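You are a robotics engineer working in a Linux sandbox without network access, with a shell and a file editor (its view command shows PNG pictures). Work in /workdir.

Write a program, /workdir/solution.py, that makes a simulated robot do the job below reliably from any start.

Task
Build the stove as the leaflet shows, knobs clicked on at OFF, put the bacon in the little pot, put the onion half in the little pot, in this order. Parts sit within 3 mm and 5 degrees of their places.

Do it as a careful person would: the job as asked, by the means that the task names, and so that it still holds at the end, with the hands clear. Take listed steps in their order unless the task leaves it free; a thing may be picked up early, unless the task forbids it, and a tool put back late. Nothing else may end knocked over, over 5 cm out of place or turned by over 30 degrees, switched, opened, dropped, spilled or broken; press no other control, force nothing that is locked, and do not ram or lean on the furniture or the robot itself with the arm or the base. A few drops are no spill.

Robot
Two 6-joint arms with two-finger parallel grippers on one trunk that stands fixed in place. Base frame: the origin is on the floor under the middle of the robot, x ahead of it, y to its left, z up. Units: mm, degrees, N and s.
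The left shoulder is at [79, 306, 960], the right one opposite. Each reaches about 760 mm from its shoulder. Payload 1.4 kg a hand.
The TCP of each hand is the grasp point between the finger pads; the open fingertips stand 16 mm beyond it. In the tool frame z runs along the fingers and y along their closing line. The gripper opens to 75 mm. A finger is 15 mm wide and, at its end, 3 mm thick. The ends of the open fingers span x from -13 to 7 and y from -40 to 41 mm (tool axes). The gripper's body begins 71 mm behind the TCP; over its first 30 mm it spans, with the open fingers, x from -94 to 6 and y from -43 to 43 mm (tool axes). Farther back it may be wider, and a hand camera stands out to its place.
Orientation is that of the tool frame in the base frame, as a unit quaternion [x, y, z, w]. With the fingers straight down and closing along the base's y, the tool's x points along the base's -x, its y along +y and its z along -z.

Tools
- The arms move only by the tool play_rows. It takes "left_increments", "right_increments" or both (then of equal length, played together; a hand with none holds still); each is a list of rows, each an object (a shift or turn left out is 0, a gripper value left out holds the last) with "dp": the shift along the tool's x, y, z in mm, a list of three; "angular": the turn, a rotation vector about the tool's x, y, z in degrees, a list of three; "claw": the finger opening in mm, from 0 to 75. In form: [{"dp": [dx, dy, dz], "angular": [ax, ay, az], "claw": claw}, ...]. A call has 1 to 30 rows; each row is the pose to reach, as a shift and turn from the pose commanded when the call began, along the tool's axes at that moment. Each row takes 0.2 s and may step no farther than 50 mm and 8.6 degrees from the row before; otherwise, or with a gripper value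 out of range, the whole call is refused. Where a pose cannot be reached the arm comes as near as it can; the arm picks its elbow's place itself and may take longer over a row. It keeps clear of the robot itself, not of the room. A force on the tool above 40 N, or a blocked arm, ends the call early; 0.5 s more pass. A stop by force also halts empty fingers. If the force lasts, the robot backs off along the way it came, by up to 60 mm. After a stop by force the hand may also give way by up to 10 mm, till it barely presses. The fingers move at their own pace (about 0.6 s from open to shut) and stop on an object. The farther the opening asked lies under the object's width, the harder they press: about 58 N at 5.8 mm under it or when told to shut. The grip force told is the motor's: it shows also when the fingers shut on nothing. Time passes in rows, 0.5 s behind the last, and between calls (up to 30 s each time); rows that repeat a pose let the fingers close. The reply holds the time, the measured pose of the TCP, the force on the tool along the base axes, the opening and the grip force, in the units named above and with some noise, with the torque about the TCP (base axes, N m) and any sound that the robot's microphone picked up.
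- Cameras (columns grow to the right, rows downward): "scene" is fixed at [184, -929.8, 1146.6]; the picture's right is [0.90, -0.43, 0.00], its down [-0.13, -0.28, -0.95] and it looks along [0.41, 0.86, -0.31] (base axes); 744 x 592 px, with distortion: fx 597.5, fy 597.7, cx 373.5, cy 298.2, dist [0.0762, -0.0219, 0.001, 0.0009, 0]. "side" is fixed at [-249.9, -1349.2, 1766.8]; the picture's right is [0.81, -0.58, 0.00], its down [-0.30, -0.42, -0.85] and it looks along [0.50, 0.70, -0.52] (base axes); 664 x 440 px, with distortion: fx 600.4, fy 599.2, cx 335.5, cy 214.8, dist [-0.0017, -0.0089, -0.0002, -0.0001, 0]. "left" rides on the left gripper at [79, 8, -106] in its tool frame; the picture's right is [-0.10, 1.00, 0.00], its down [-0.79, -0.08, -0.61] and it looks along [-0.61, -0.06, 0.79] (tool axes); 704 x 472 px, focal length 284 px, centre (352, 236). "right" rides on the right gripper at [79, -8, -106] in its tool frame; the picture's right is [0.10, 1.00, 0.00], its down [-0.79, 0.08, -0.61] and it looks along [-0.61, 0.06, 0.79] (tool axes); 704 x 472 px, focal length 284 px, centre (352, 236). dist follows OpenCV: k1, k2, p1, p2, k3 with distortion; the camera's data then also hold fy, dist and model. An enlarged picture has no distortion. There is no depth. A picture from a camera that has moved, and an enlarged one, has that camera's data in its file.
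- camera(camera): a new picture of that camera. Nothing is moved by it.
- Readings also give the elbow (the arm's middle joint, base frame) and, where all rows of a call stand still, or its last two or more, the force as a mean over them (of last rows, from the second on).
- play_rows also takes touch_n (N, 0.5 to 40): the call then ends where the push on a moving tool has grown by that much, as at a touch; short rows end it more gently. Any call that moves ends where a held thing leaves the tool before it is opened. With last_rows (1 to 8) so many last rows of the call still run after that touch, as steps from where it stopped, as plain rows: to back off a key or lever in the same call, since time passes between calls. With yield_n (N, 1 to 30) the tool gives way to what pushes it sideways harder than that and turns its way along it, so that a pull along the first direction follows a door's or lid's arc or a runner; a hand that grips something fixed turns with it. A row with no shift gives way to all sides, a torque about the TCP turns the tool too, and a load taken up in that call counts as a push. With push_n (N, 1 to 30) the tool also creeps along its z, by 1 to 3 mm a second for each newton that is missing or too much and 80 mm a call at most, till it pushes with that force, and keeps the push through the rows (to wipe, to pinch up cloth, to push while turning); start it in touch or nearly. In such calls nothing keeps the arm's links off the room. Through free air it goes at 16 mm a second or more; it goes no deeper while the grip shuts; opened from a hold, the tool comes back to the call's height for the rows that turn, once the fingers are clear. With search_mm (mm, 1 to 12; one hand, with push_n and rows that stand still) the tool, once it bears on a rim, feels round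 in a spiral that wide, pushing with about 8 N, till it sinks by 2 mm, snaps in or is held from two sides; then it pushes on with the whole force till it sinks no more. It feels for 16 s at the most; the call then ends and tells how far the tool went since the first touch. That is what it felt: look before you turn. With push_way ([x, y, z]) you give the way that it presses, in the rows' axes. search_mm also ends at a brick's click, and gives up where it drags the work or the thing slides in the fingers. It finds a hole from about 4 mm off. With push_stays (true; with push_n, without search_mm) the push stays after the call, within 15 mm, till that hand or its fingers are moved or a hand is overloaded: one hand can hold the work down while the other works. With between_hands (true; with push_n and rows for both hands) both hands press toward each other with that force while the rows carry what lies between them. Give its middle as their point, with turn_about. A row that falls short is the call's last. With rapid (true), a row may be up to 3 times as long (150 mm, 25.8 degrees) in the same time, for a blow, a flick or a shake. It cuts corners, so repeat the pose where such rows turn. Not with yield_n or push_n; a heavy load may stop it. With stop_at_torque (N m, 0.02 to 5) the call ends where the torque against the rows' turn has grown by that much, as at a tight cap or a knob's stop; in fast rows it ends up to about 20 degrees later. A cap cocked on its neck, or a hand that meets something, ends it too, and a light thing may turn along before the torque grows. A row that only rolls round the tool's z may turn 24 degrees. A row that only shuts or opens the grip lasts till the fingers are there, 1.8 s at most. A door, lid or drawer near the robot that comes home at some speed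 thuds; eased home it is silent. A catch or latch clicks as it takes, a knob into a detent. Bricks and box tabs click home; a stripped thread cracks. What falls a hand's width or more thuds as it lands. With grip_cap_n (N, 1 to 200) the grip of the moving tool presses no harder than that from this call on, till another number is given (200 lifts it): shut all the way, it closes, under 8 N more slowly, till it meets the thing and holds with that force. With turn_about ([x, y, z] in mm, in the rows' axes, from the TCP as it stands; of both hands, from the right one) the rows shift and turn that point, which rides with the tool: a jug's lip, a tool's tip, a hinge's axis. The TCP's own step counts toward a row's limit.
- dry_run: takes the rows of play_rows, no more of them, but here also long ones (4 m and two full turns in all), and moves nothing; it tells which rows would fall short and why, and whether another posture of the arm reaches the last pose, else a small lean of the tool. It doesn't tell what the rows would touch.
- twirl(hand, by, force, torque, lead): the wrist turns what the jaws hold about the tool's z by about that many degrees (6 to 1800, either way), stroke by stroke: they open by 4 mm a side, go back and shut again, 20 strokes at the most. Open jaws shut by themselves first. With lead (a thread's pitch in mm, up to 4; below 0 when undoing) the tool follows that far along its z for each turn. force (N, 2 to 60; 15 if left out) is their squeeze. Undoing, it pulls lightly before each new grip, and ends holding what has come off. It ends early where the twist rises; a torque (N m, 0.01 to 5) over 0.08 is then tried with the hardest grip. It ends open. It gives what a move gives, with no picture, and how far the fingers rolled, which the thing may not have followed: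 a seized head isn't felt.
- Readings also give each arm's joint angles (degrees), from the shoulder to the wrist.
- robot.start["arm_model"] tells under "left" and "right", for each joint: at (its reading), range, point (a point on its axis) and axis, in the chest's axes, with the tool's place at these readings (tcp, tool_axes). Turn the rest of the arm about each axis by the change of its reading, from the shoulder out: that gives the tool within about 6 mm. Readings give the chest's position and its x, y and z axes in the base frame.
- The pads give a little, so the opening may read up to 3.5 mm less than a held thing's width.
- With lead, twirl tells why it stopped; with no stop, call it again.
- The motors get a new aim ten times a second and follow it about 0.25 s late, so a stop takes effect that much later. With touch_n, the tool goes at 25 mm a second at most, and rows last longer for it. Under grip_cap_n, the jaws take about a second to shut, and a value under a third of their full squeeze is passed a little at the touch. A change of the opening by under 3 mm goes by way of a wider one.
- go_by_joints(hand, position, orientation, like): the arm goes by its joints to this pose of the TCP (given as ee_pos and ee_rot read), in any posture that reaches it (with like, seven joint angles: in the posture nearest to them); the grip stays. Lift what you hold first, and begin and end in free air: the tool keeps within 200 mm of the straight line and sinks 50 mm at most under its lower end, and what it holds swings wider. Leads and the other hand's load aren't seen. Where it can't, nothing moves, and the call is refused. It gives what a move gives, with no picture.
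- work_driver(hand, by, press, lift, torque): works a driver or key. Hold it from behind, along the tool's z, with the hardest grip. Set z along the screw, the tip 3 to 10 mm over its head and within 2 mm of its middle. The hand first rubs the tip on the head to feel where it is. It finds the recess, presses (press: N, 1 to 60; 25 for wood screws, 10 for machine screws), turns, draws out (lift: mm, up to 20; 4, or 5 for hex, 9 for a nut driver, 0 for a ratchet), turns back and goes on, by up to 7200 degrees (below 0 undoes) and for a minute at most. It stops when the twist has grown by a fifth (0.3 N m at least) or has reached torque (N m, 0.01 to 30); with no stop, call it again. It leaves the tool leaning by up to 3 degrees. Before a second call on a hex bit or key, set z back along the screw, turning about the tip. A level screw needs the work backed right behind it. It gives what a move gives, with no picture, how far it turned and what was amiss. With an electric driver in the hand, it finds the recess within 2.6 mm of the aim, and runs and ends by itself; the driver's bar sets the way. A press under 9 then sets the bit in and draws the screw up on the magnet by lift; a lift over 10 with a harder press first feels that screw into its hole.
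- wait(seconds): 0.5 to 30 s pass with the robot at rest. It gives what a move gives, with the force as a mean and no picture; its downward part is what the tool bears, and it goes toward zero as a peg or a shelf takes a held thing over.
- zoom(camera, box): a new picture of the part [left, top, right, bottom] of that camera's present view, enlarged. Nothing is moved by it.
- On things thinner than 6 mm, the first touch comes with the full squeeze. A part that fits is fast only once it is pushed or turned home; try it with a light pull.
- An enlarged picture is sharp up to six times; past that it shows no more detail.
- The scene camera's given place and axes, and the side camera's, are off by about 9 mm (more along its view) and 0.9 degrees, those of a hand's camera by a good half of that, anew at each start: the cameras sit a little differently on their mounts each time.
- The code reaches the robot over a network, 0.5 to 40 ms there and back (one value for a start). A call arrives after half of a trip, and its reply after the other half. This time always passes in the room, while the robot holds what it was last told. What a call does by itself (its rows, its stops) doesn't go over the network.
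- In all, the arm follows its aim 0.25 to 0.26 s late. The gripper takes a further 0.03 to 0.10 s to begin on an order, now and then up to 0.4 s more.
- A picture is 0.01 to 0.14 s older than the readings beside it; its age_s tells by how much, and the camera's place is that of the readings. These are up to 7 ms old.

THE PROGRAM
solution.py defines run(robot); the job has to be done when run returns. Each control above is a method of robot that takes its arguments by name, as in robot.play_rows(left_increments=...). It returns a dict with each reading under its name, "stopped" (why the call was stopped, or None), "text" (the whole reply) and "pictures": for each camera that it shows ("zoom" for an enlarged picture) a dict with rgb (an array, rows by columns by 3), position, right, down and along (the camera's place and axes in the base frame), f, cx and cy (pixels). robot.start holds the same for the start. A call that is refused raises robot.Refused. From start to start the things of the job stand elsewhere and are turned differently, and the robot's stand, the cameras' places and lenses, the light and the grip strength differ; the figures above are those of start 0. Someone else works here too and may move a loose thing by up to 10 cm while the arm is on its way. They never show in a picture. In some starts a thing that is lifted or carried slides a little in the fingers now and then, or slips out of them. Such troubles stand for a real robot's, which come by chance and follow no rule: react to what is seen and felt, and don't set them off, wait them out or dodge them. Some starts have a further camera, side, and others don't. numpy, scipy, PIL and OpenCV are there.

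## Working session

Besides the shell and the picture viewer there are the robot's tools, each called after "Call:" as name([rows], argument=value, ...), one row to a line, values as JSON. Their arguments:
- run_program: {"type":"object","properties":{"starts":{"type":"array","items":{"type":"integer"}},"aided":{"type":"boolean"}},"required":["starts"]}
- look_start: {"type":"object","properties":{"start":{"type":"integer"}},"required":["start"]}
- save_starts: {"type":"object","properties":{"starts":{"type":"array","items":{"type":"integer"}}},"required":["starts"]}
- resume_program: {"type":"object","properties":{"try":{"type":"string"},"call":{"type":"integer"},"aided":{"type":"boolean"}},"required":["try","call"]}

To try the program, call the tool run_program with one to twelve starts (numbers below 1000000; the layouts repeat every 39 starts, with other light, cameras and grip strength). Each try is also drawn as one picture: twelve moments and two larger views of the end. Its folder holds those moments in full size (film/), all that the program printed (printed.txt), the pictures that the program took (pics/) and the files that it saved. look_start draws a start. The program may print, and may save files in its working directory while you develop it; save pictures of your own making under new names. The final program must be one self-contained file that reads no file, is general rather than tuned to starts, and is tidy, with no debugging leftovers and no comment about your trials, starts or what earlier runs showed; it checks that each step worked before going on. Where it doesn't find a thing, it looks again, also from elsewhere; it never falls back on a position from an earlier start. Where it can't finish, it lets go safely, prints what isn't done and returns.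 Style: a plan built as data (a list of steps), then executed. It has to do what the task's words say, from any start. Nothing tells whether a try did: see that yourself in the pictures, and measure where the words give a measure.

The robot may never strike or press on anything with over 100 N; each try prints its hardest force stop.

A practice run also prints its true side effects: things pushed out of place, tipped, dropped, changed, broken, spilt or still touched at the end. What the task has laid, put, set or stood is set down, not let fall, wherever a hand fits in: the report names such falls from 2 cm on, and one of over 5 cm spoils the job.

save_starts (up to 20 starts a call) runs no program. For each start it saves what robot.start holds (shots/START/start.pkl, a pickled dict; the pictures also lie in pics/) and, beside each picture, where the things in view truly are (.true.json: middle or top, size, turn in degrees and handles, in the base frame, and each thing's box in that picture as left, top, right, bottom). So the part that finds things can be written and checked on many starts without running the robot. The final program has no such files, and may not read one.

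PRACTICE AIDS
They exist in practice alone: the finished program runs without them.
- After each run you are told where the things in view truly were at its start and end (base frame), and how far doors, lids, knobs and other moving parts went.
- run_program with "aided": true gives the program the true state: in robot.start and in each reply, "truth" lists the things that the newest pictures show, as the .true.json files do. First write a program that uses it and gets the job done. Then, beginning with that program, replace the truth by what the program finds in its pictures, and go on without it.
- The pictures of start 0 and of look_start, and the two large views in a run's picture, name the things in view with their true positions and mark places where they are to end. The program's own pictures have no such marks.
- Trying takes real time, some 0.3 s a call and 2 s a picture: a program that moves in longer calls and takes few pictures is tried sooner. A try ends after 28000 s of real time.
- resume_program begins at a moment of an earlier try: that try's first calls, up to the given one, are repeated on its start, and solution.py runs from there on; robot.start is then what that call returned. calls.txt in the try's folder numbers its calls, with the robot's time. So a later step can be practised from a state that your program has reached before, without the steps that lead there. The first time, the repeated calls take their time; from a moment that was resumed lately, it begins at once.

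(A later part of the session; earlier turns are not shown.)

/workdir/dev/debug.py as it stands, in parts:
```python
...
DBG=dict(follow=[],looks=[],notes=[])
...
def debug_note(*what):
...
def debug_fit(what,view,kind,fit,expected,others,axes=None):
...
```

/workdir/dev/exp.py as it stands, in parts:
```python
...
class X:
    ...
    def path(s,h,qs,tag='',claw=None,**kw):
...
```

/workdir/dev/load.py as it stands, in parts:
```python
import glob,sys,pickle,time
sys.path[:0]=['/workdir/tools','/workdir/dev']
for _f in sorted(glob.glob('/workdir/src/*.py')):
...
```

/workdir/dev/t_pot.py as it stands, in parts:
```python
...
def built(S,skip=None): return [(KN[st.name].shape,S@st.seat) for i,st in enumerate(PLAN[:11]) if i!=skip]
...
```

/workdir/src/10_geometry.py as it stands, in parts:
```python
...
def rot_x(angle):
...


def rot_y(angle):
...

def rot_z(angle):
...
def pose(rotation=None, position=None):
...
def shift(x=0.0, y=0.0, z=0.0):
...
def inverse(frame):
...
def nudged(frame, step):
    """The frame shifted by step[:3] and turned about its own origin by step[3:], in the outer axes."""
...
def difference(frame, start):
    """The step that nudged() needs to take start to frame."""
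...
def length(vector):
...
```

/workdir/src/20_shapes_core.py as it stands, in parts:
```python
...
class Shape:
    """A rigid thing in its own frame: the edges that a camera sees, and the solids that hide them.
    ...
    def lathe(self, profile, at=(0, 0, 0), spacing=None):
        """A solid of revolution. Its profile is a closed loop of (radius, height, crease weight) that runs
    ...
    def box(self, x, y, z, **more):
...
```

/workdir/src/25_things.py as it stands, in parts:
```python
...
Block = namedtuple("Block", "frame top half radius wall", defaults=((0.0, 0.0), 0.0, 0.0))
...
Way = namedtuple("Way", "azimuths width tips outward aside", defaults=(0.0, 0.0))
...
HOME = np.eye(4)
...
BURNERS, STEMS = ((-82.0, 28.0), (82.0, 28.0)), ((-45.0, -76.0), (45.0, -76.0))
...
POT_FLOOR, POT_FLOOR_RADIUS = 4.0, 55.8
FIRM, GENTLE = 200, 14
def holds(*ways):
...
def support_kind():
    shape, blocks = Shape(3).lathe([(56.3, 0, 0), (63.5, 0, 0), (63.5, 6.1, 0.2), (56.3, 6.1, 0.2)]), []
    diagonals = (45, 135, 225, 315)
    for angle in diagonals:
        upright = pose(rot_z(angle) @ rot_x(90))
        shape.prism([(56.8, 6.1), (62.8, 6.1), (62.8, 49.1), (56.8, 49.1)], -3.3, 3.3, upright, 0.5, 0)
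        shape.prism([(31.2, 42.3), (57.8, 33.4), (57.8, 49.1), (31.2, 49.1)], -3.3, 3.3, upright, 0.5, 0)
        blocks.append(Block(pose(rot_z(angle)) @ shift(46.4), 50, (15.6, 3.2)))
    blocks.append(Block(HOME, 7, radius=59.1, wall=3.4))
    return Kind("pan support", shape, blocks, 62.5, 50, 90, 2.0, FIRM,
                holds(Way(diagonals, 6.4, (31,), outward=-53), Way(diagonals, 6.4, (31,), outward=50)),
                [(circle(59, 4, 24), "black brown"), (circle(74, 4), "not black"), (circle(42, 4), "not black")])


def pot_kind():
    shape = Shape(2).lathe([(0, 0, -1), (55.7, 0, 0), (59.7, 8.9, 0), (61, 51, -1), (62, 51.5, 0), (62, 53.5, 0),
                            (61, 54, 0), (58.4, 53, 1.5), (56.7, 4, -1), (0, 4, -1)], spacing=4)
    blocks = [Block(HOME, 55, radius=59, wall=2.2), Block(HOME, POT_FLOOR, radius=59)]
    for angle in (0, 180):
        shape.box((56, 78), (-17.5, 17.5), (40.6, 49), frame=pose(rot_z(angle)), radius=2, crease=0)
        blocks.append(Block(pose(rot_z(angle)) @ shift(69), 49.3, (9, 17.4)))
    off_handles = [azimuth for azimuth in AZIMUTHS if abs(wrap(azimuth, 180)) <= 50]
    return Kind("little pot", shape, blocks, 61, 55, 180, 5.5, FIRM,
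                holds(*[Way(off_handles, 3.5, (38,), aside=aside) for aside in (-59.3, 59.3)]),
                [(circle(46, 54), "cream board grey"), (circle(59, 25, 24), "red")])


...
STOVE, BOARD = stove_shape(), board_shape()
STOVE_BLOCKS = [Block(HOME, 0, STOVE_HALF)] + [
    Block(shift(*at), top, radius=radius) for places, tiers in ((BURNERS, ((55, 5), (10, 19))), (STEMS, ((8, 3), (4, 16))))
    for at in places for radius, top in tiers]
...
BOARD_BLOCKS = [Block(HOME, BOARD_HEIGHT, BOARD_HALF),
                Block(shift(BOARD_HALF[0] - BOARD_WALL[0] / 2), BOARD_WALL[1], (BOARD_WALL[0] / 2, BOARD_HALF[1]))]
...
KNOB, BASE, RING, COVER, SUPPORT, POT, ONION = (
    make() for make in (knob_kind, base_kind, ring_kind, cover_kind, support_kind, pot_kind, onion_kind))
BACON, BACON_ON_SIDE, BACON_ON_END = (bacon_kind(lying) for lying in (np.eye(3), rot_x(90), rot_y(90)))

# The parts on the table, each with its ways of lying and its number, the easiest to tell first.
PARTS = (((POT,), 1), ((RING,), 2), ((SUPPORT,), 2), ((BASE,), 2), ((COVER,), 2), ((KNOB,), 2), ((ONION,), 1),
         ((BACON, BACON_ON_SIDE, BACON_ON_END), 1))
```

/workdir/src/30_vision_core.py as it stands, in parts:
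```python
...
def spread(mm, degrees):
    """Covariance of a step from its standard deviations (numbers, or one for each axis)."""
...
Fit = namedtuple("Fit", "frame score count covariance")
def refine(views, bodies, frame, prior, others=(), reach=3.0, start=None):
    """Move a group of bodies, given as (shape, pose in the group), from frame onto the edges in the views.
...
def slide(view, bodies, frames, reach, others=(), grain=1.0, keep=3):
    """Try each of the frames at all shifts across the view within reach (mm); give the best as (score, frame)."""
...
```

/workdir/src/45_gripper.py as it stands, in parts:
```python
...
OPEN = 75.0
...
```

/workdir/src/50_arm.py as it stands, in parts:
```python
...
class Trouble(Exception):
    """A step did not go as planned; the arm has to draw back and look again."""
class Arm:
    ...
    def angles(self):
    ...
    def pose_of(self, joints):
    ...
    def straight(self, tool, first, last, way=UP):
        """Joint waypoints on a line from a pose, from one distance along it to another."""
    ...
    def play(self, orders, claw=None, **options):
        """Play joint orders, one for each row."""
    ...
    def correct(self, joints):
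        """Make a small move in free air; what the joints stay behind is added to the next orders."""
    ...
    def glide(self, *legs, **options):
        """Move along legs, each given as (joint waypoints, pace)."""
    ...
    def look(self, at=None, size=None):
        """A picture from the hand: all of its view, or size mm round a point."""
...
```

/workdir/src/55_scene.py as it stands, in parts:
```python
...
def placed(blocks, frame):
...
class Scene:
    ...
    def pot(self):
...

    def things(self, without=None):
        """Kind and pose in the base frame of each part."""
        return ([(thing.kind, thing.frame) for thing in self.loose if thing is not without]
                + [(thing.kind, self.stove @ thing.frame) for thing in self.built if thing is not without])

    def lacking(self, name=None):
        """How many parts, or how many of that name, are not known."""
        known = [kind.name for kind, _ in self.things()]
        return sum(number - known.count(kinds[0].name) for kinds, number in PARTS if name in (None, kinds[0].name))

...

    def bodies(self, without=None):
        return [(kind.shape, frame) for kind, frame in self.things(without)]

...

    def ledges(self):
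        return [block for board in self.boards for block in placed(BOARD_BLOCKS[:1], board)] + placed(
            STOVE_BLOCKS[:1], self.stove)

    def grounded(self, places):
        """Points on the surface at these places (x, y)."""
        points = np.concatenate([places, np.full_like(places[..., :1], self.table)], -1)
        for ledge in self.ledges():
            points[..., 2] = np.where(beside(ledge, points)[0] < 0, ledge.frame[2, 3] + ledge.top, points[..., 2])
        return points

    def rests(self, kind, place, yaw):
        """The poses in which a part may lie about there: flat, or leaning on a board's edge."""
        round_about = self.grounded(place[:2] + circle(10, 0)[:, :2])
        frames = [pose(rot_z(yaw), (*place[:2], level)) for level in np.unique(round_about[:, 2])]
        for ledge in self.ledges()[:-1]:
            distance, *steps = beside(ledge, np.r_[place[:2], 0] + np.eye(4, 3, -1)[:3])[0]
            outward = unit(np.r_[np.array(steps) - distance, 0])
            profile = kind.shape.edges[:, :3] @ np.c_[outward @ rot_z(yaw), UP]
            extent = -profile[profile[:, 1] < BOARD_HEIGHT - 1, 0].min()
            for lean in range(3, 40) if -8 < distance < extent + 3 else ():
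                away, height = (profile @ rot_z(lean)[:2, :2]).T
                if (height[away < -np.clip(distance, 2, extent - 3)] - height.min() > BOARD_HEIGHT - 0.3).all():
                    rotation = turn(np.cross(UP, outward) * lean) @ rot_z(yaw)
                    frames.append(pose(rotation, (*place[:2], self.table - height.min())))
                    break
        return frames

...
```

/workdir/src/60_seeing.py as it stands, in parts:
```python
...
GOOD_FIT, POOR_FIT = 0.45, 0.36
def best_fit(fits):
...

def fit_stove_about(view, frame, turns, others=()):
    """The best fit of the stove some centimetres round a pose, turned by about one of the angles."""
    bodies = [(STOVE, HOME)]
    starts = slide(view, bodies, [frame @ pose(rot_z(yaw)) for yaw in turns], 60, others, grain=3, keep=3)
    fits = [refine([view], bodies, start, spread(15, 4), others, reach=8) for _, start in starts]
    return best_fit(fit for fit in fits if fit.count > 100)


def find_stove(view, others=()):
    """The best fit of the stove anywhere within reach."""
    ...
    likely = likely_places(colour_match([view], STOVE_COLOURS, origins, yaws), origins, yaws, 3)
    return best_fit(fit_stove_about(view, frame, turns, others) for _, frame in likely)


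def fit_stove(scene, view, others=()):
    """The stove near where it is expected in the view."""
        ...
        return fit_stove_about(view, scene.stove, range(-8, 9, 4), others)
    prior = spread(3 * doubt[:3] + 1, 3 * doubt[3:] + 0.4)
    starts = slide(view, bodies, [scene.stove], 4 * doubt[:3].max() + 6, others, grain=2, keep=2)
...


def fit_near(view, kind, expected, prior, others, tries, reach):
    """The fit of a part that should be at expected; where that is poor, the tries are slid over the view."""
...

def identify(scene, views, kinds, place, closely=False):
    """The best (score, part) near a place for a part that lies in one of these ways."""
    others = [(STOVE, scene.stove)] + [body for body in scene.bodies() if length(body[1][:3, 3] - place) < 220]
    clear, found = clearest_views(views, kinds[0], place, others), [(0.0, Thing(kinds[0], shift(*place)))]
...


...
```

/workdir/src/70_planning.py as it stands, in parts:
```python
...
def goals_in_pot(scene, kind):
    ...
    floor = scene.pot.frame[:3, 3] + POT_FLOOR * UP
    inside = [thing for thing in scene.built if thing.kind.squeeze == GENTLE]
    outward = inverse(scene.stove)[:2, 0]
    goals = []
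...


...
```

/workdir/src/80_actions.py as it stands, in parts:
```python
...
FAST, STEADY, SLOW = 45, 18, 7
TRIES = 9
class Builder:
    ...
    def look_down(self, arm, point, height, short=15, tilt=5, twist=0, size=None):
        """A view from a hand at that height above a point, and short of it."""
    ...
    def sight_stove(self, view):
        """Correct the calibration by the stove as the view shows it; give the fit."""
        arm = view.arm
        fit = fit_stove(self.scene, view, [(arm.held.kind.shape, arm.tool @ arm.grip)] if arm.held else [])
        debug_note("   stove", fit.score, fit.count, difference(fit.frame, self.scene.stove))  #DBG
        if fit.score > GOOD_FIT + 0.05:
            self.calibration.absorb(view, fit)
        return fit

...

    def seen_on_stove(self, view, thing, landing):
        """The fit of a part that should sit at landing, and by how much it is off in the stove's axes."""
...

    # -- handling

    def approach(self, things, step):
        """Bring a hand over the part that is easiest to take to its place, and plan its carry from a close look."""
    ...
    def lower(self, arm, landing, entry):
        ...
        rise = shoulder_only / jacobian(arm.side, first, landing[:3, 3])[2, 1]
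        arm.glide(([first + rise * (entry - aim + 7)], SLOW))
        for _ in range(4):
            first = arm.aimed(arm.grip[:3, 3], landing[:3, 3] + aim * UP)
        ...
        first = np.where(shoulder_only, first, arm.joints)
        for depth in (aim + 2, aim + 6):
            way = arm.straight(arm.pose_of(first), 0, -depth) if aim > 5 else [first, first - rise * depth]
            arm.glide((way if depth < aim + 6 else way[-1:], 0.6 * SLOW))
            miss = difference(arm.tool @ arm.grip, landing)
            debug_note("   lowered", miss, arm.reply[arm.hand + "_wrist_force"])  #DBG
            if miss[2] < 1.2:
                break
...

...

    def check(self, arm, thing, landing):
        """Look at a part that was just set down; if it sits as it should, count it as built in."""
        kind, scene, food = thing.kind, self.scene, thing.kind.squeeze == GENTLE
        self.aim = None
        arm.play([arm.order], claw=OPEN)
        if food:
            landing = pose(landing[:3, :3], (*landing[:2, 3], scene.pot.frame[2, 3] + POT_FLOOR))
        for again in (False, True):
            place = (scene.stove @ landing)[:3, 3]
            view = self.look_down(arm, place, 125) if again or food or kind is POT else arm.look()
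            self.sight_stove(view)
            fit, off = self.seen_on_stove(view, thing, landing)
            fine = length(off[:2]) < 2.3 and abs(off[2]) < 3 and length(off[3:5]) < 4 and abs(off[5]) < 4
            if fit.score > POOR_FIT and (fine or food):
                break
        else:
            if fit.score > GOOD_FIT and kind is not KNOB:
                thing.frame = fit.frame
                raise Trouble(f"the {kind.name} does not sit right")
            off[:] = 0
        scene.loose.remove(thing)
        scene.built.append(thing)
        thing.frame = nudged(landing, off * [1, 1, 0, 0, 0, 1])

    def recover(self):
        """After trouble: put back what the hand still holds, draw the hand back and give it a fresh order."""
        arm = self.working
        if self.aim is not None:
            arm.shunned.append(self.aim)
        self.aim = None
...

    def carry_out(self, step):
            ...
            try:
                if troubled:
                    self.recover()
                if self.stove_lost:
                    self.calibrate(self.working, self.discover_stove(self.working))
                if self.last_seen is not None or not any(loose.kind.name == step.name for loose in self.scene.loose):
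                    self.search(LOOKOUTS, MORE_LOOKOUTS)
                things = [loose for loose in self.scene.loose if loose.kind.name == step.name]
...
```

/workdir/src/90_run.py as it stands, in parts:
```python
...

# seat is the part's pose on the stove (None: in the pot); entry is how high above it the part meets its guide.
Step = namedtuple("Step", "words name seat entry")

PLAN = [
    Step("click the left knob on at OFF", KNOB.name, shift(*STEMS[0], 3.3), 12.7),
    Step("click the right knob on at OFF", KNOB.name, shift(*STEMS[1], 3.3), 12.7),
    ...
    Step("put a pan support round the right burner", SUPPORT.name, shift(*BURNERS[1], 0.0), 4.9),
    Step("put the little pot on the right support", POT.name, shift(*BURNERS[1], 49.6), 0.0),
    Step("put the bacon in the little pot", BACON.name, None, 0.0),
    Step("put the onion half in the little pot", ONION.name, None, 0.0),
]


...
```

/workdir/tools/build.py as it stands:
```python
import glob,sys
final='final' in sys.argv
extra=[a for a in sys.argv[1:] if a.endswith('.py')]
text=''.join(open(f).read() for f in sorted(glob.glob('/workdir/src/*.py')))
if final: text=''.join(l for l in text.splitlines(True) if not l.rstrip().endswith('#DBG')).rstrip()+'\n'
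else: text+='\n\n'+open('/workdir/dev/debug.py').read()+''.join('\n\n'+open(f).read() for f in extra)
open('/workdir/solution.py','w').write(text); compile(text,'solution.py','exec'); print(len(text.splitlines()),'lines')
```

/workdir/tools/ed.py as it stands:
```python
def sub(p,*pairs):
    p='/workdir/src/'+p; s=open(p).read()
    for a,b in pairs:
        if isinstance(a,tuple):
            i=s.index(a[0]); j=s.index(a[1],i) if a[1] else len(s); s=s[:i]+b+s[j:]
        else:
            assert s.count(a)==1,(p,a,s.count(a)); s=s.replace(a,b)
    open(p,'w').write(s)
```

```bash
cd /workdir && python - <<'E'
import sys; sys.path.insert(0,'/workdir/tools')
from ed import sub
sub('25_things.py',
 ("[(56.3, 0, 0), (63.5, 0, 0), (63.5, 6.1, 0.2), (56.3, 6.1, 0.2)]","[(56.6, 0, 0), (63.4, 0, 0), (63.4, 6.6, 0.2), (56.6, 6.6, 0.2)]"),
 ("[(56.8, 6.1), (62.8, 6.1), (62.8, 49.1), (56.8, 49.1)], -3.3, 3.3","[(56.9, 6.6), (62.9, 6.6), (62.9, 49.4), (56.9, 49.4)], -3.2, 3.2"),
 ("[(31.2, 42.3), (57.8, 33.4), (57.8, 49.1), (31.2, 49.1)], -3.3, 3.3","[(31.3, 42.5), (57.9, 33.3), (57.9, 49.4), (31.3, 49.4)], -3.2, 3.2"),
 (("    shape = Shape(2).lathe([(0, 0, -1), (55.7","    off_handles"),'''    shape = Shape(2).lathe([(0, 0, -1), (53.2, 0, 0), (60, 12.6, 0), (60.2, 53.2, -1), (61.2, 53.7, 0), (61.2, 55.7, 0),
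                            (60.2, 56.2, 0), (58.4, 55.2, 1.5), (56.7, 4, -1), (0, 4, -1)], spacing=4)
    blocks = [Block(HOME, 56, radius=59, wall=2.2), Block(HOME, POT_FLOOR, radius=59)]
    for angle in (0, 180):
        shape.box((56, 77.8), (-17.5, 17.5), (42.6, 50.5), frame=pose(rot_z(angle)), radius=2, crease=0)
        blocks.append(Block(pose(rot_z(angle)) @ shift(69), 50.5, (9, 17.4)))
'''),
 ("shape, blocks, 61, 55, 180, 5.5","shape, blocks, 61, 56, 180, 5.5"),
 ("holds(*[Way(off_handles, 3.5, (38,)","holds(*[Way(off_handles, 3.5, (39,)"),
 ("   # The parts on the table" if 0 else "# The parts on the table, each","FOOD = (BACON.name, ONION.name)\n\n# The parts on the table, each"),
 ("rot_x(90), rot_y(90)))\n\nFOOD","rot_x(90), rot_y(90)))\nFOOD"))
sub('55_scene.py',
 (("    def ledges(self)","    def grounded"),'''    def ledges(self):
        """The level faces over the table: the boards, the stove, and the floor of the pot once it is in its place."""
        return ([BOARD_BLOCKS[0]._replace(frame=board) for board in self.boards] + placed(STOVE_BLOCKS[:1], self.stove)
                + [POT.blocks[1]._replace(frame=self.stove @ thing.frame) for thing in self.built if thing.kind is POT])

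'''),
 ("        for ledge in self.ledges()[:-1]:","        for ledge in self.ledges()[:len(self.boards)]:"))
sub('60_seeing.py',
 (("def fit_stove_about","def find_stove"),'''def fit_stove_about(view, frame, turns, bodies=((STOVE, HOME),), others=()):
    """The best fit of the stove some centimetres round a pose, turned by about one of the angles."""
    starts = slide(view, bodies, [frame @ pose(rot_z(yaw)) for yaw in turns], 60, others, grain=3, keep=3)
    fits = [refine([view], bodies, start, spread(15, 4), others, reach=8) for _, start in starts]
    return best_fit(fit for fit in fits if fit.count > 100)


'''),
 ("def find_stove(view, others=()):","def find_stove(view):"),
 ("fit_stove_about(view, frame, turns, others) for","fit_stove_about(view, frame, turns) for"),
 (("def fit_stove(scene","    prior = spread(3 * doubt"),'''def fit_stove(scene, view):
    """The stove, with the parts that are fast on it, near where it is expected in the view."""
    arm, doubt = view.arm, np.sqrt(np.diag(scene.calibration.doubt(view)))
    fast = [thing for thing in scene.built if thing.kind.name not in (POT.name, *FOOD)]
    bodies = [(STOVE, HOME)] + [(thing.kind.shape, thing.frame) for thing in fast]
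    others = scene.bodies(arm.held, *fast) + ([(arm.held.kind.shape, arm.tool @ arm.grip)] if arm.held else [])
    if doubt[:3].max() > 8:
        return fit_stove_about(view, scene.stove, range(-8, 9, 4), bodies, others)
'''))
sub('55_scene.py',
 (("    def things(self","    def lacking"),'''    def things(self, *without):
        """Kind and pose in the base frame of each part."""
        return ([(thing.kind, thing.frame) for thing in self.loose if thing not in without]
                + [(thing.kind, self.stove @ thing.frame) for thing in self.built if thing not in without])

'''),
 ("    def bodies(self, without=None):\n        return [(kind.shape, frame) for kind, frame in self.things(without)]","    def bodies(self, *without):\n        return [(kind.shape, frame) for kind, frame in self.things(*without)]"))
sub('70_planning.py',("if thing.kind.squeeze == GENTLE]","if thing.kind.name in FOOD]"))
sub('60_seeing.py',
 ('def identify(scene, views, kinds, place, closely=False):','def identify(scene, views, kinds, place, closely=False, itself=None):'),
 ("for body in scene.bodies() if length","for body in scene.bodies(itself) if length"))
sub('80_actions.py',
 (("        arm = view.arm\n        fit = fit_stove(","        debug_note(\"   stove\""),"        fit = fit_stove(self.scene, view)\n"),
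 ("if fit.score > GOOD_FIT + 0.05:\n            self.calibration.absorb","if fit.score > GOOD_FIT:\n            self.calibration.absorb"),
 (("    def seen_on_stove","    # -- handling"),'''    def sits_right(self, view, thing, landing):
        """Measure a part that should sit at landing; tell whether it does."""
        kind, scene = thing.kind, self.scene
        place, others = scene.stove @ landing, [(STOVE, scene.stove), *scene.bodies(thing)]
        if kind.name in FOOD:
            kinds = next(kinds for kinds, _ in PARTS if kinds[0].name == kind.name)
            score, seen = identify(scene, [view], kinds, scene.grounded(place[None, :2, 3])[0], True, thing)
            debug_fit("check", view, seen.kind, Fit(seen.frame, score, 0, None), place, others)  #DBG
            if score > POOR_FIT:
                thing.kind, thing.frame = seen.kind, seen.frame
            return score > POOR_FIT and length((seen.frame - scene.stove @ scene.pot.frame)[:2, 3]) < POT_FLOOR_RADIUS
        tries = [place @ pose(rot_z(yaw)) for yaw in ((0, -8, 8) if kind.period else (0,))]
        fit = fit_near(view, kind, place, spread(2.5, (3, 3, 4)), others, tries, 15)
        debug_fit("check", view, kind, fit, place, others, scene.stove)  #DBG
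        if fit.score < GOOD_FIT:
            return False
        thing.frame, off = fit.frame, difference(inverse(scene.stove) @ fit.frame, landing)
        return kind is KNOB or (length(off[:2]) < (1.9 if kind is POT else 2.3) and abs(off[2]) < 2.7
                                and length(off[3:5]) < 3.5 and abs(off[5]) < 3.8)

'''),
 (("        arm.glide(([first + rise * (entry - aim + 7)]","        for _ in range(4)"),"        arm.glide(([first + rise * (entry - aim + 7 if entry else 12)], SLOW))\n"),
 (("        for depth in (aim + 2, aim + 6):","            miss = difference(arm.tool @ arm.grip, landing)"),'''        if not entry:
            arm.correct(first + 6 * rise)
        for again, depth in enumerate((aim + 2, aim + 6) if entry else (1, 4)):
            way = arm.straight(arm.pose_of(first), 0, -depth) if aim > 5 else [first, first - rise * depth]
            arm.glide((way[-1:] if again else way, 0.6 * SLOW))
'''),
 ("            if miss[2] < 1.2:","            if miss[2] < (1.2 if entry else 1.8):"),
 (("    def check(self","    def recover"),'''    def check(self, arm, thing, landing):
        """Look at a part on the stove, twice if need be; if it sits as it should, count it as built in."""
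        scene, food, self.aim = self.scene, thing.kind.name in FOOD, None
        arm.play([arm.order], claw=OPEN)
        for twist in (0, 35):
            if twist or food or thing.kind is POT:
                view = self.look_down(arm, (scene.stove @ landing)[:3, 3], 140, 0 if food else 40, 5, twist)
            else:
                view = arm.look()
            self.sight_stove(view)
            if self.sits_right(view, thing, landing):
                seen = inverse(scene.stove) @ thing.frame
                scene.loose.remove(thing)
                scene.built.append(thing)
                thing.frame = seen if food else nudged(landing, difference(seen, landing) * [1, 1, 0, 0, 0, 1])
                return
        raise Trouble(f"the {thing.kind.name} does not sit right")

    def check_again(self, step):
        """Look whether the part of an earlier step still sits right; if not, it counts as loose again."""
        thing = next(thing for thing in self.scene.built if thing.kind.name == step.name)
        seats = [step.seat @ pose(rot_z(yaw)) for yaw in range(0, 360, thing.kind.period)]
        landing = min(seats, key=lambda seat: length(difference(seat, thing.frame)))
        self.scene.built.remove(thing)
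        self.scene.loose.append(thing)
        thing.frame = self.scene.stove @ thing.frame
        self.check(self.working, thing, landing)

'''),
 ("                if troubled:\n                    self.recover()\n","                if troubled:\n                    self.recover()\n                elif step.again:\n                    self.check_again(step)\n                    return True\n"))
sub('90_run.py',
 (("# seat is the part","PLAN = ["),'''# seat is the part's pose on the stove (None: in the pot); entry is how high above it the part meets its guide.
# A step marked again looks at a part that is in its place already, and sets it anew only if it has shifted.
Step = namedtuple("Step", "words name seat entry again", defaults=(False,))

'''),
 ("shift(*BURNERS[1], 49.6), 0.0),","shift(*BURNERS[1], 49.9), 0.0),"),
 ("ONION.name, None, 0.0),\n","ONION.name, None, 0.0),\n    Step(\"see that the little pot still sits right\", POT.name, shift(*BURNERS[1], 49.9), 0.0, True),\n"))
E
sed -n '/def carry_out/,$p' src/80_actions.py; python tools/build.py
```

```text
    def carry_out(self, step):
        """Do one step of the plan; tell whether it worked."""
        debug_note("STEP", step.words, time.time() - DBG["t0"])  #DBG
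        thing, troubled = None, False
        for _ in range(TRIES):
            try:
                if troubled:
                    self.recover()
                elif step.again:
                    self.check_again(step)
                    return True
                if self.stove_lost:
                    self.calibrate(self.working, self.discover_stove(self.working))
                if self.last_seen is not None or not any(loose.kind.name == step.name for loose in self.scene.loose):
                    self.search(LOOKOUTS, MORE_LOOKOUTS)
                things = [loose for loose in self.scene.loose if loose.kind.name == step.name]
                if not things:
                    return False
                troubled = False
                thing, leg = self.approach([thing] if thing in things else things, step)
                self.take(thing, leg)
                self.set_down(leg)
                if leg.final:
                    self.check(leg.arm, thing, leg.landing)
                    return True
            except Trouble as trouble:
                print(trouble)
                debug_note("TROUBLE", trouble)  #DBG
                troubled = True
        self.recover()
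        return False


1975 lines
```

```bash
cd /workdir && python - <<'E'
import sys; sys.path.insert(0,'/workdir/tools')
from ed import sub
sub('80_actions.py',
 (("        for _ in range(TRIES):","                if self.stove_lost:"),'''        for attempt in range(TRIES):
            try:
                if step.again and not attempt:
                    self.check_again(step)
                    return True
                if troubled:
                    self.recover()
'''),
 ("                thing, leg = self.approach([thing] if thing in things else things, step)",
  "                begun = [loose for loose in things if loose is thing or loose.frame[2, 3] > self.scene.table + 40]\n                thing, leg = self.approach(begun or things, step)"))
E
python tools/build.py
```

```text
1976 lines
```

Call:
run_program(starts=[0,2,4,1,3,5])

```text
start 0: the program ran to its end; ended at 977 s after 456 calls; force stops 0; side effects: bacon was let fall 2 cm into its place; picture: runs/024_start0/film.png
truly, at the start (base frame, mm): table stove middle [632.0, 75.0, 775.0], turned -88.0 degrees; alloy ring base middle [485.0, 305.0, 758.0], turned -90.0 degrees; brass flame ring middle [456.0, 82.0, 746.0], turned -32.0 degrees; black flame cover middle [498.0, -145.0, 756.0], turned 89.0 degrees; pan support middle [478.0, 448.0, 774.0], turned -69.0 degrees; alloy ring base middle [466.0, 210.0, 749.0], turned 96.0 degrees; brass flame ring middle [465.0, -63.0, 746.0], turned 143.0 degrees; black flame cover middle [605.0, -153.0, 756.0], turned 65.0 degrees; pan support middle [670.0, 448.0, 774.0], turned -45.0 degrees; little pot middle [693.0, -379.0, 776.0], turned 139.0 degrees; stove knob middle [449.0, -246.0, 762.0], turned 13.0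 degrees; stove knob middle [525.0, -262.0, 762.0], turned 9.0 degrees; bacon middle [417.0, -318.0, 758.0], turned 14.0 degrees; little pot top [693.0, -375.0, 752.0], turned -41.0 degrees; onion half middle [541.0, -363.0, 763.0], turned -166.0 degrees; stove grate board middle [600.0, 390.0, 759.0], turned -90.0 degrees
truly, at the end (base frame, mm): table stove middle [632.0, 75.0, 775.0], turned -88.0 degrees; alloy ring base middle [657.0, 158.0, 806.0], turned -128.0 degrees; brass flame ring middle [662.0, -5.0, 815.0], turned -50.0 degrees; black flame cover middle [656.0, 158.0, 823.0], turned 91.0 degrees; pan support middle [662.0, -6.0, 817.0], turned -88.0 degrees; alloy ring base middle [663.0, -5.0, 806.0], turned 86.0 degrees; brass flame ring middle [656.0, 157.0, 815.0], turned 144.0 degrees; black flame cover middle [661.0, -5.0, 823.0], turned 67.0 degrees; pan support middle [656.0, 159.0, 817.0], turned -88.0 degrees; little pot middle [662.0, -5.0, 870.0], turned 94.0 degrees; stove knob middle [554.0, 118.0, 809.0], turned -87.0 degrees; stove knob middle [558.0, 28.0, 809.0], turned -86.0 degrees; bacon middle [638.0, -11.0, 859.0], turned 112.0 degrees; little pot top [662.0, -5.0, 846.0], turned -86.0 degrees; onion half middle [541.0, -363.0, 763.0], turned -166.0 degrees
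the right arm did not get there: stopped in row 2 (right hand): the arm was blocked; the commanded pose is now the measured one
the alloy base does not go down on its place
the onion half cannot be carried to its place from where it seems to be
the onion half cannot be carried to its place from where it seems to be
the onion half cannot be carried to its place from where it seems to be
the onion half cannot be carried to its place from where it seems to be
the onion half cannot be carried to its place from where it seems to be
the onion half cannot be carried to its place from where it seems to be
the onion half cannot be carried to its place from where it seems to be
the onion half cannot be carried to its place from where it seems to be
the onion half cannot be carried to its place from where it seems to be
not done: put the onion half in the little pot
not done: see that the little pot still sits right

start 2: the program ran to its end; ended at 200 s after 98 calls; force stops 9, the hardest at 40 N; side effects: none; picture: runs/024_start2/film.png
truly, at the start (base frame, mm): table stove middle [418.0, 173.0, 775.0], turned 93.0 degrees; alloy ring base middle [285.0, 405.0, 758.0], turned -90.0 degrees; brass flame ring middle [513.0, 398.0, 755.0], turned -46.0 degrees; black flame cover middle [235.0, -198.0, 755.0], turned -121.0 degrees; pan support middle [282.0, 549.0, 774.0], turned -175.0 degrees; alloy ring base middle [377.0, 405.0, 758.0], turned -90.0 degrees; brass flame ring middle [237.0, 158.0, 746.0], turned -59.0 degrees; black flame cover middle [462.0, -48.0, 756.0], turned -90.0 degrees; pan support middle [470.0, 548.0, 774.0], turned -45.0 degrees; little pot middle [468.0, -188.0, 777.0], turned -90.0 degrees; stove knob middle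 [232.0, -117.0, 760.0], turned 58.0 degrees; stove knob middle [343.0, -128.0, 762.0], turned -90.0 degrees; bacon middle [258.0, -317.0, 753.0], turned -105.0 degrees; little pot top [468.0, -188.0, 753.0], turned 90.0 degrees; onion half middle [350.0, -266.0, 763.0], turned -143.0 degrees; stove grate board middle [400.0, 490.0, 759.0], turned -90.0 degrees
truly, at the end (base frame, mm): table stove middle [418.0, 173.0, 775.0], turned 93.0 degrees; alloy ring base middle [285.0, 405.0, 758.0], turned -90.0 degrees; brass flame ring middle [513.0, 398.0, 755.0], turned -46.0 degrees; black flame cover middle [235.0, -198.0, 755.0], turned -121.0 degrees; pan support middle [282.0, 549.0, 774.0], turned -175.0 degrees; alloy ring base middle [377.0, 405.0, 758.0], turned -90.0 degrees; brass flame ring middle [237.0, 158.0, 746.0], turned -59.0 degrees; black flame cover middle [462.0, -48.0, 756.0], turned -90.0 degrees; pan support middle [470.0, 548.0, 774.0], turned -45.0 degrees; little pot middle [468.0, -188.0, 777.0], turned -90.0 degrees; stove knob middle [232.0, -117.0, 760.0], turned 58.0 degrees; stove knob middle [496.0, 132.0, 809.0], turned 93.0 degrees; bacon middle [258.0, -317.0, 753.0], turned -105.0 degrees; little pot top [468.0, -188.0, 753.0], turned 90.0 degrees; onion half middle [350.0, -266.0, 763.0], turned -143.0 degrees; stove leaflet middle [682.0, 117.0, 873.0], turned -87.0 degrees
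the knob cannot be carried to its place from where it seems to be
the left arm did not get there: stopped in row 3 (left hand): the force on the tool passed its limit at 40 N (the readings are from after the stop); the commanded pose is now the measured one
the left arm did not get there: stopped in row 6 (left hand): the force on the tool passed its limit at 40 N (the readings are from after the stop); the commanded pose is now the measured one
the left arm did not get there: stopped in row 7 (left hand): the force on the tool passed its limit at 40 N (the readings are from after the stop); the commanded pose is now the measured one
the left arm did not get there: stopped in row 8 (left hand): the force on the tool passed its limit at 40 N (the readings are from after the stop); the commanded pose is now the measured one
the left arm did not get there: stopped in row 8 (left hand): the force on the tool passed its limit at 40 N (the readings are from after the stop); the commanded pose is now the measured one
the left arm did not get there: stopped in row 7 (left hand): the force on the tool passed its limit at 40 N (the readings are from after the stop); the commanded pose is now the measured one
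the left arm did not get there: stopped in row 8 (left hand): the force on the tool passed its limit at 40 N (the readings are from after the stop); the commanded pose is now the measured one
the left arm did not get there: stopped in row 7 (left hand): the force on the tool passed its limit at 40 N (the readings are from after the stop); the commanded pose is now the measured one
the left arm did not get there: stopped in row 7 (left hand): the force on the tool passed its limit at 40 N (the readings are from after the stop); the commanded pose is now the measured one
not done: click the right knob on at OFF
not done: put an alloy base on the left tube
not done: put an alloy base on the right tube
not done: put a brass ring on the left base
not done: put a brass ring on the right base
not done: put a black cover on the left ring
not done: put a black cover on the right ring
not done: put a pan support round the left burner
not done: put a pan support round the right burner
not done: put the little pot on the right support
not done: put the bacon in the little pot
not done: put the onion half in the little pot
not done: see that the little pot still sits right

start 4: the program ran to its end; ended at 824 s after 388 calls; force stops 0; side effects: none; picture: runs/024_start4/film.png
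truly, at the start (base frame, mm): table stove middle [585.0, 225.0, 775.0], turned -90.0 degrees; alloy ring base middle [393.0, 469.0, 758.0], turned -14.0 degrees; brass flame ring middle [422.0, 309.0, 746.0], turned -59.0 degrees; black flame cover middle [388.0, 185.0, 747.0], turned -81.0 degrees; pan support middle [401.0, 626.0, 774.0], turned -135.0 degrees; alloy ring base middle [563.0, 458.0, 758.0], turned 13.0 degrees; brass flame ring middle [404.0, 46.0, 753.0], turned -20.0 degrees; black flame cover middle [480.0, -83.0, 756.0], turned 69.0 degrees; pan support middle [612.0, 620.0, 774.0], turned -45.0 degrees; little pot middle [622.0, -199.0, 777.0], turned 11.0 degrees; stove knob middle [365.0, -28.0, 753.0], turned 102.0 degrees; stove knob middle [545.0, 26.0, 762.0], turned -149.0 degrees; bacon middle [404.0, -131.0, 762.0], turned -46.0 degrees; little pot top [622.0, -199.0, 753.0], turned -169.0 degrees; onion half middle [498.0, -165.0, 763.0], turned -90.0 degrees; little pot board middle [550.0, -90.0, 759.0], turned -90.0 degrees
truly, at the end (base frame, mm): table stove middle [585.0, 225.0, 775.0], turned -90.0 degrees; alloy ring base middle [613.0, 144.0, 806.0], turned -64.0 degrees; brass flame ring middle [612.0, 144.0, 815.0], turned -79.0 degrees; black flame cover middle [612.0, 144.0, 823.0], turned -72.0 degrees; pan support middle [612.0, 307.0, 817.0], turned -90.0 degrees; alloy ring base middle [613.0, 307.0, 806.0], turned 41.0 degrees; brass flame ring middle [612.0, 306.0, 815.0], turned 48.0 degrees; black flame cover middle [612.0, 305.0, 823.0], turned 149.0 degrees; pan support middle [612.0, 144.0, 817.0], turned -90.0 degrees; little pot middle [610.0, 143.0, 870.0], turned 90.0 degrees; stove knob middle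 [509.0, 270.0, 809.0], turned -89.0 degrees; stove knob middle [509.0, 180.0, 809.0], turned -89.0 degrees; bacon middle [635.0, 134.0, 859.0], turned -22.0 degrees; little pot top [610.0, 143.0, 846.0], turned -90.0 degrees; onion half middle [593.0, 149.0, 860.0], turned -50.0 degrees; stove grate board middle [542.0, 561.0, 759.0], turned -90.0 degrees
the left arm did not get there: stopped in row 11 (left hand): the held thing left the tool; the commanded pose is now the measured one
the little pot does not sit right
the little pot does not sit right

start 1: the program ran to its end; ended at 727 s after 331 calls; force stops 0; side effects: none; picture: runs/024_start1/film.png
truly, at the start (base frame, mm): table stove middle [535.0, 125.0, 775.0], turned -90.0 degrees; alloy ring base middle [326.0, 353.0, 755.0], turned -108.0 degrees; brass flame ring middle [580.0, 355.0, 755.0], turned -90.0 degrees; black flame cover middle [616.0, -178.0, 756.0], turned 180.0 degrees; pan support middle [364.0, 513.0, 774.0], turned 49.0 degrees; alloy ring base middle [373.0, 138.0, 749.0], turned -172.0 degrees; brass flame ring middle [360.0, 16.0, 746.0], turned 4.0 degrees; black flame cover middle [562.0, -98.0, 756.0], turned -90.0 degrees; pan support middle [552.0, 474.0, 774.0], turned 176.0 degrees; little pot middle [573.0, -289.0, 777.0], turned -2.0 degrees; stove knob middle [318.0, -197.0, 753.0], turned -144.0 degrees; stove knob middle [482.0, -164.0, 762.0], turned -78.0 degrees; bacon middle [351.0, -269.0, 762.0], turned 69.0 degrees; little pot top [573.0, -289.0, 753.0], turned 178.0 degrees; onion half middle [441.0, -330.0, 760.0], turned 92.0 degrees; stove grate board middle [500.0, 440.0, 759.0], turned -90.0 degrees
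truly, at the end (base frame, mm): table stove middle [535.0, 125.0, 775.0], turned -90.0 degrees; alloy ring base middle [563.0, 42.0, 806.0], turned 112.0 degrees; brass flame ring middle [562.0, 207.0, 815.0], turned -100.0 degrees; black flame cover middle [563.0, 42.0, 823.0], turned -130.0 degrees; pan support middle [562.0, 44.0, 817.0], turned 1.0 degrees; alloy ring base middle [562.0, 207.0, 806.0], turned -162.0 degrees; brass flame ring middle [562.0, 42.0, 815.0], turned 15.0 degrees; black flame cover middle [561.0, 207.0, 823.0], turned -90.0 degrees; pan support middle [562.0, 208.0, 817.0], turned 90.0 degrees; little pot middle [561.0, 35.0, 870.0], turned 12.0 degrees; stove knob middle [459.0, 170.0, 809.0], turned -89.0 degrees; stove knob middle [459.0, 80.0, 809.0], turned -93.0 degrees; bacon middle [352.0, -269.0, 762.0], turned 70.0 degrees; onion half middle [442.0, -330.0, 760.0], turned 91.0 degrees; stove grate board middle [500.0, 440.0, 759.0], turned -90.0 degrees; little pot board middle [501.0, -190.0, 759.0], turned -90.0 degrees
the right arm did not get there: stopped in row 11 (right hand): the held thing left the tool; the commanded pose is now the measured one
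the little pot is not where it was
no hold on the little pot was found
the fingers did not get round the little pot
the little pot does not sit right
the little pot is not where it was
not done: put the little pot on the right support
not done: put the bacon in the little pot
not done: put the onion half in the little pot
not done: see that the little pot still sits right

start 3: the program ran to its end; ended at 612 s after 299 calls; force stops 0; side effects: none; picture: runs/024_start3/film.png
truly, at the start (base frame, mm): table stove middle [520.0, 276.0, 775.0], turned -89.0 degrees; alloy ring base middle [352.0, 441.0, 754.0], turned 79.0 degrees; brass flame ring middle [576.0, 514.0, 755.0], turned -89.0 degrees; black flame cover middle [436.0, 14.0, 756.0], turned 19.0 degrees; pan support middle [405.0, 654.0, 774.0], turned -44.0 degrees; alloy ring base middle [473.0, 512.0, 758.0], turned -89.0 degrees; brass flame ring middle [323.0, 92.0, 751.0], turned -51.0 degrees; black flame cover middle [609.0, 60.0, 756.0], turned -96.0 degrees; pan support middle [576.0, 630.0, 774.0], turned -91.0 degrees; little pot middle [568.0, -88.0, 777.0], turned -90.0 degrees; stove knob middle [329.0, -11.0, 759.0], turned -173.0 degrees; stove knob middle [460.0, -57.0, 762.0], turned -121.0 degrees; bacon middle [333.0, -75.0, 761.0], turned 158.0 degrees; little pot top [568.0, -88.0, 753.0], turned 90.0 degrees; onion half middle [427.0, -129.0, 763.0], turned -155.0 degrees; little pot board middle [500.0, -40.0, 759.0], turned -90.0 degrees
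truly, at the end (base frame, mm): table stove middle [520.0, 276.0, 775.0], turned -89.0 degrees; alloy ring base middle [550.0, 195.0, 806.0], turned 1.0 degrees; brass flame ring middle [550.0, 195.0, 815.0], turned -127.0 degrees; black flame cover middle [546.0, 358.0, 823.0], turned 60.0 degrees; pan support middle [546.0, 360.0, 817.0], turned -89.0 degrees; alloy ring base middle [546.0, 358.0, 806.0], turned -107.0 degrees; brass flame ring middle [546.0, 358.0, 815.0], turned -18.0 degrees; black flame cover middle [550.0, 195.0, 823.0], turned -105.0 degrees; pan support middle [550.0, 196.0, 817.0], turned -179.0 degrees; little pot middle [549.0, 196.0, 870.0], turned -90.0 degrees; stove knob middle [445.0, 230.0, 809.0], turned -87.0 degrees; stove knob middle [443.0, 320.0, 809.0], turned -90.0 degrees; bacon middle [574.0, 190.0, 859.0], turned -100.0 degrees; little pot top [549.0, 196.0, 846.0], turned 90.0 degrees; onion half middle [530.0, 201.0, 860.0], turned -116.0 degrees; stove grate board middle [494.0, 597.0, 759.0], turned -89.0 degrees
the little pot does not show in the hand
the left arm did not get there: stopped in row 13 (left hand): the held thing left the tool; the commanded pose is now the measured one
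the little pot does not sit right

start 5: the program ran to its end; ended at 833 s after 358 calls; force stops 0; side effects: none; picture: runs/024_start5/film.png
truly, at the start (base frame, mm): table stove middle [535.0, 275.0, 775.0], turned -90.0 degrees; alloy ring base middle [360.0, 299.0, 749.0], turned -110.0 degrees; brass flame ring middle [341.0, 398.0, 746.0], turned 134.0 degrees; black flame cover middle [517.0, 29.0, 756.0], turned 27.0 degrees; pan support middle [378.0, 702.0, 772.0], turned 146.0 degrees; alloy ring base middle [564.0, 508.0, 758.0], turned -178.0 degrees; brass flame ring middle [382.0, -158.0, 755.0], turned -90.0 degrees; black flame cover middle [622.0, 2.0, 756.0], turned -101.0 degrees; pan support middle [570.0, 648.0, 774.0], turned -45.0 degrees; little pot middle [583.0, -139.0, 777.0], turned -145.0 degrees; stove knob middle [353.0, -33.0, 762.0], turned -138.0 degrees; stove knob middle [447.0, -40.0, 762.0], turned -91.0 degrees; bacon middle [314.0, -93.0, 755.0], turned -85.0 degrees; little pot top [583.0, -139.0, 753.0], turned 35.0 degrees; onion half middle [450.0, -127.0, 763.0], turned -91.0 degrees; little pot board middle [504.0, -53.0, 759.0], turned -91.0 degrees
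truly, at the end (base frame, mm): table stove middle [535.0, 275.0, 775.0], turned -90.0 degrees; alloy ring base middle [562.0, 357.0, 806.0], turned -100.0 degrees; brass flame ring middle [563.0, 356.0, 815.0], turned 114.0 degrees; black flame cover middle [562.0, 356.0, 823.0], turned 67.0 degrees; pan support middle [563.0, 358.0, 817.0], turned -180.0 degrees; alloy ring base middle [562.0, 193.0, 806.0], turned 142.0 degrees; brass flame ring middle [562.0, 193.0, 815.0], turned -49.0 degrees; black flame cover middle [562.0, 193.0, 823.0], turned -101.0 degrees; pan support middle [562.0, 194.0, 817.0], turned -90.0 degrees; little pot middle [565.0, 193.0, 870.0], turned -18.0 degrees; stove knob middle [459.0, 320.0, 809.0], turned -92.0 degrees; stove knob middle [459.0, 230.0, 809.0], turned -91.0 degrees; bacon middle [314.0, -93.0, 755.0], turned -85.0 degrees; little pot top [565.0, 193.0, 846.0], turned 162.0 degrees; onion half middle [450.0, -127.0, 763.0], turned -91.0 degrees; stove grate board middle [500.0, 590.0, 759.0], turned -90.0 degrees
no hold on the little pot was found
the fingers did not get round the little pot
the left arm did not get there: stopped in row 29 (left hand): the arm was blocked; the commanded pose is now the measured one
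the left arm did not get there: stopped in row 9 (left hand): the arm was blocked; the commanded pose is now the measured one
the little pot is not where it was
the little pot does not sit right
the little pot does not sit right
the little pot is not where it was
not done: put the little pot on the right support
not done: put the bacon in the little pot
not done: put the onion half in the little pot
not done: see that the little pot still sits right
```

```bash
cd /workdir; ls; ls src tools dev; wc -l src/*; ls runs | tail -20
```

```text
dev
pics
runs
shots
solution.py
src
start0
tools
view
dev:
__pycache__
armerr.pkl
ba.py
debug.py
exp.py
finger.pkl
kin.py
load.py
par1.pkl
par2.pkl
par3.pkl
shapes0.py
t2.py
t_arm.py
t_ba.py
t_ba2.py
t_ba3.py
t_bac.py
t_band.py
t_bias.py
t_board.py
t_cand.py
t_col.py
t_col2.py
t_dry.py
t_find.py
t_fing.py
t_fit.py
t_fits.py
t_follow.py
t_j3.py
t_plan.py
t_pot.py
t_pot2.py
t_pot3.py
t_reg.py
t_reg2.py
t_show.py
t_survey.py
t_sv.py
t_trans.py
x_fine.py
x_probe.py
x_survey.py

src:
00_head.py
10_geometry.py
20_shapes_core.py
25_things.py
30_vision_core.py
35_colours.py
40_kinematics.py
45_gripper.py
50_arm.py
55_scene.py
60_seeing.py
70_planning.py
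80_actions.py
90_run.py

tools:
build.py
dbg.sh
ed.py
lay.py
mont.py
plot.py
stat.py
    13 src/00_head.py
    95 src/10_geometry.py
   133 src/20_shapes_core.py
   162 src/25_things.py
   190 src/30_vision_core.py
    93 src/35_colours.py
    79 src/40_kinematics.py
    61 src/45_gripper.py
   292 src/50_arm.py
   141 src/55_scene.py
   134 src/60_seeing.py
   108 src/70_planning.py
   399 src/80_actions.py
    37 src/90_run.py
  1937 total
019_start0
020_start0
021_start0
022_start41
022_start42
022_start44
022_start45
022_start47
022_start49
022_start50
022_start54
022_start55
022_start56
023_start9
024_start0
024_start1
024_start2
024_start3
024_start4
024_start5
```

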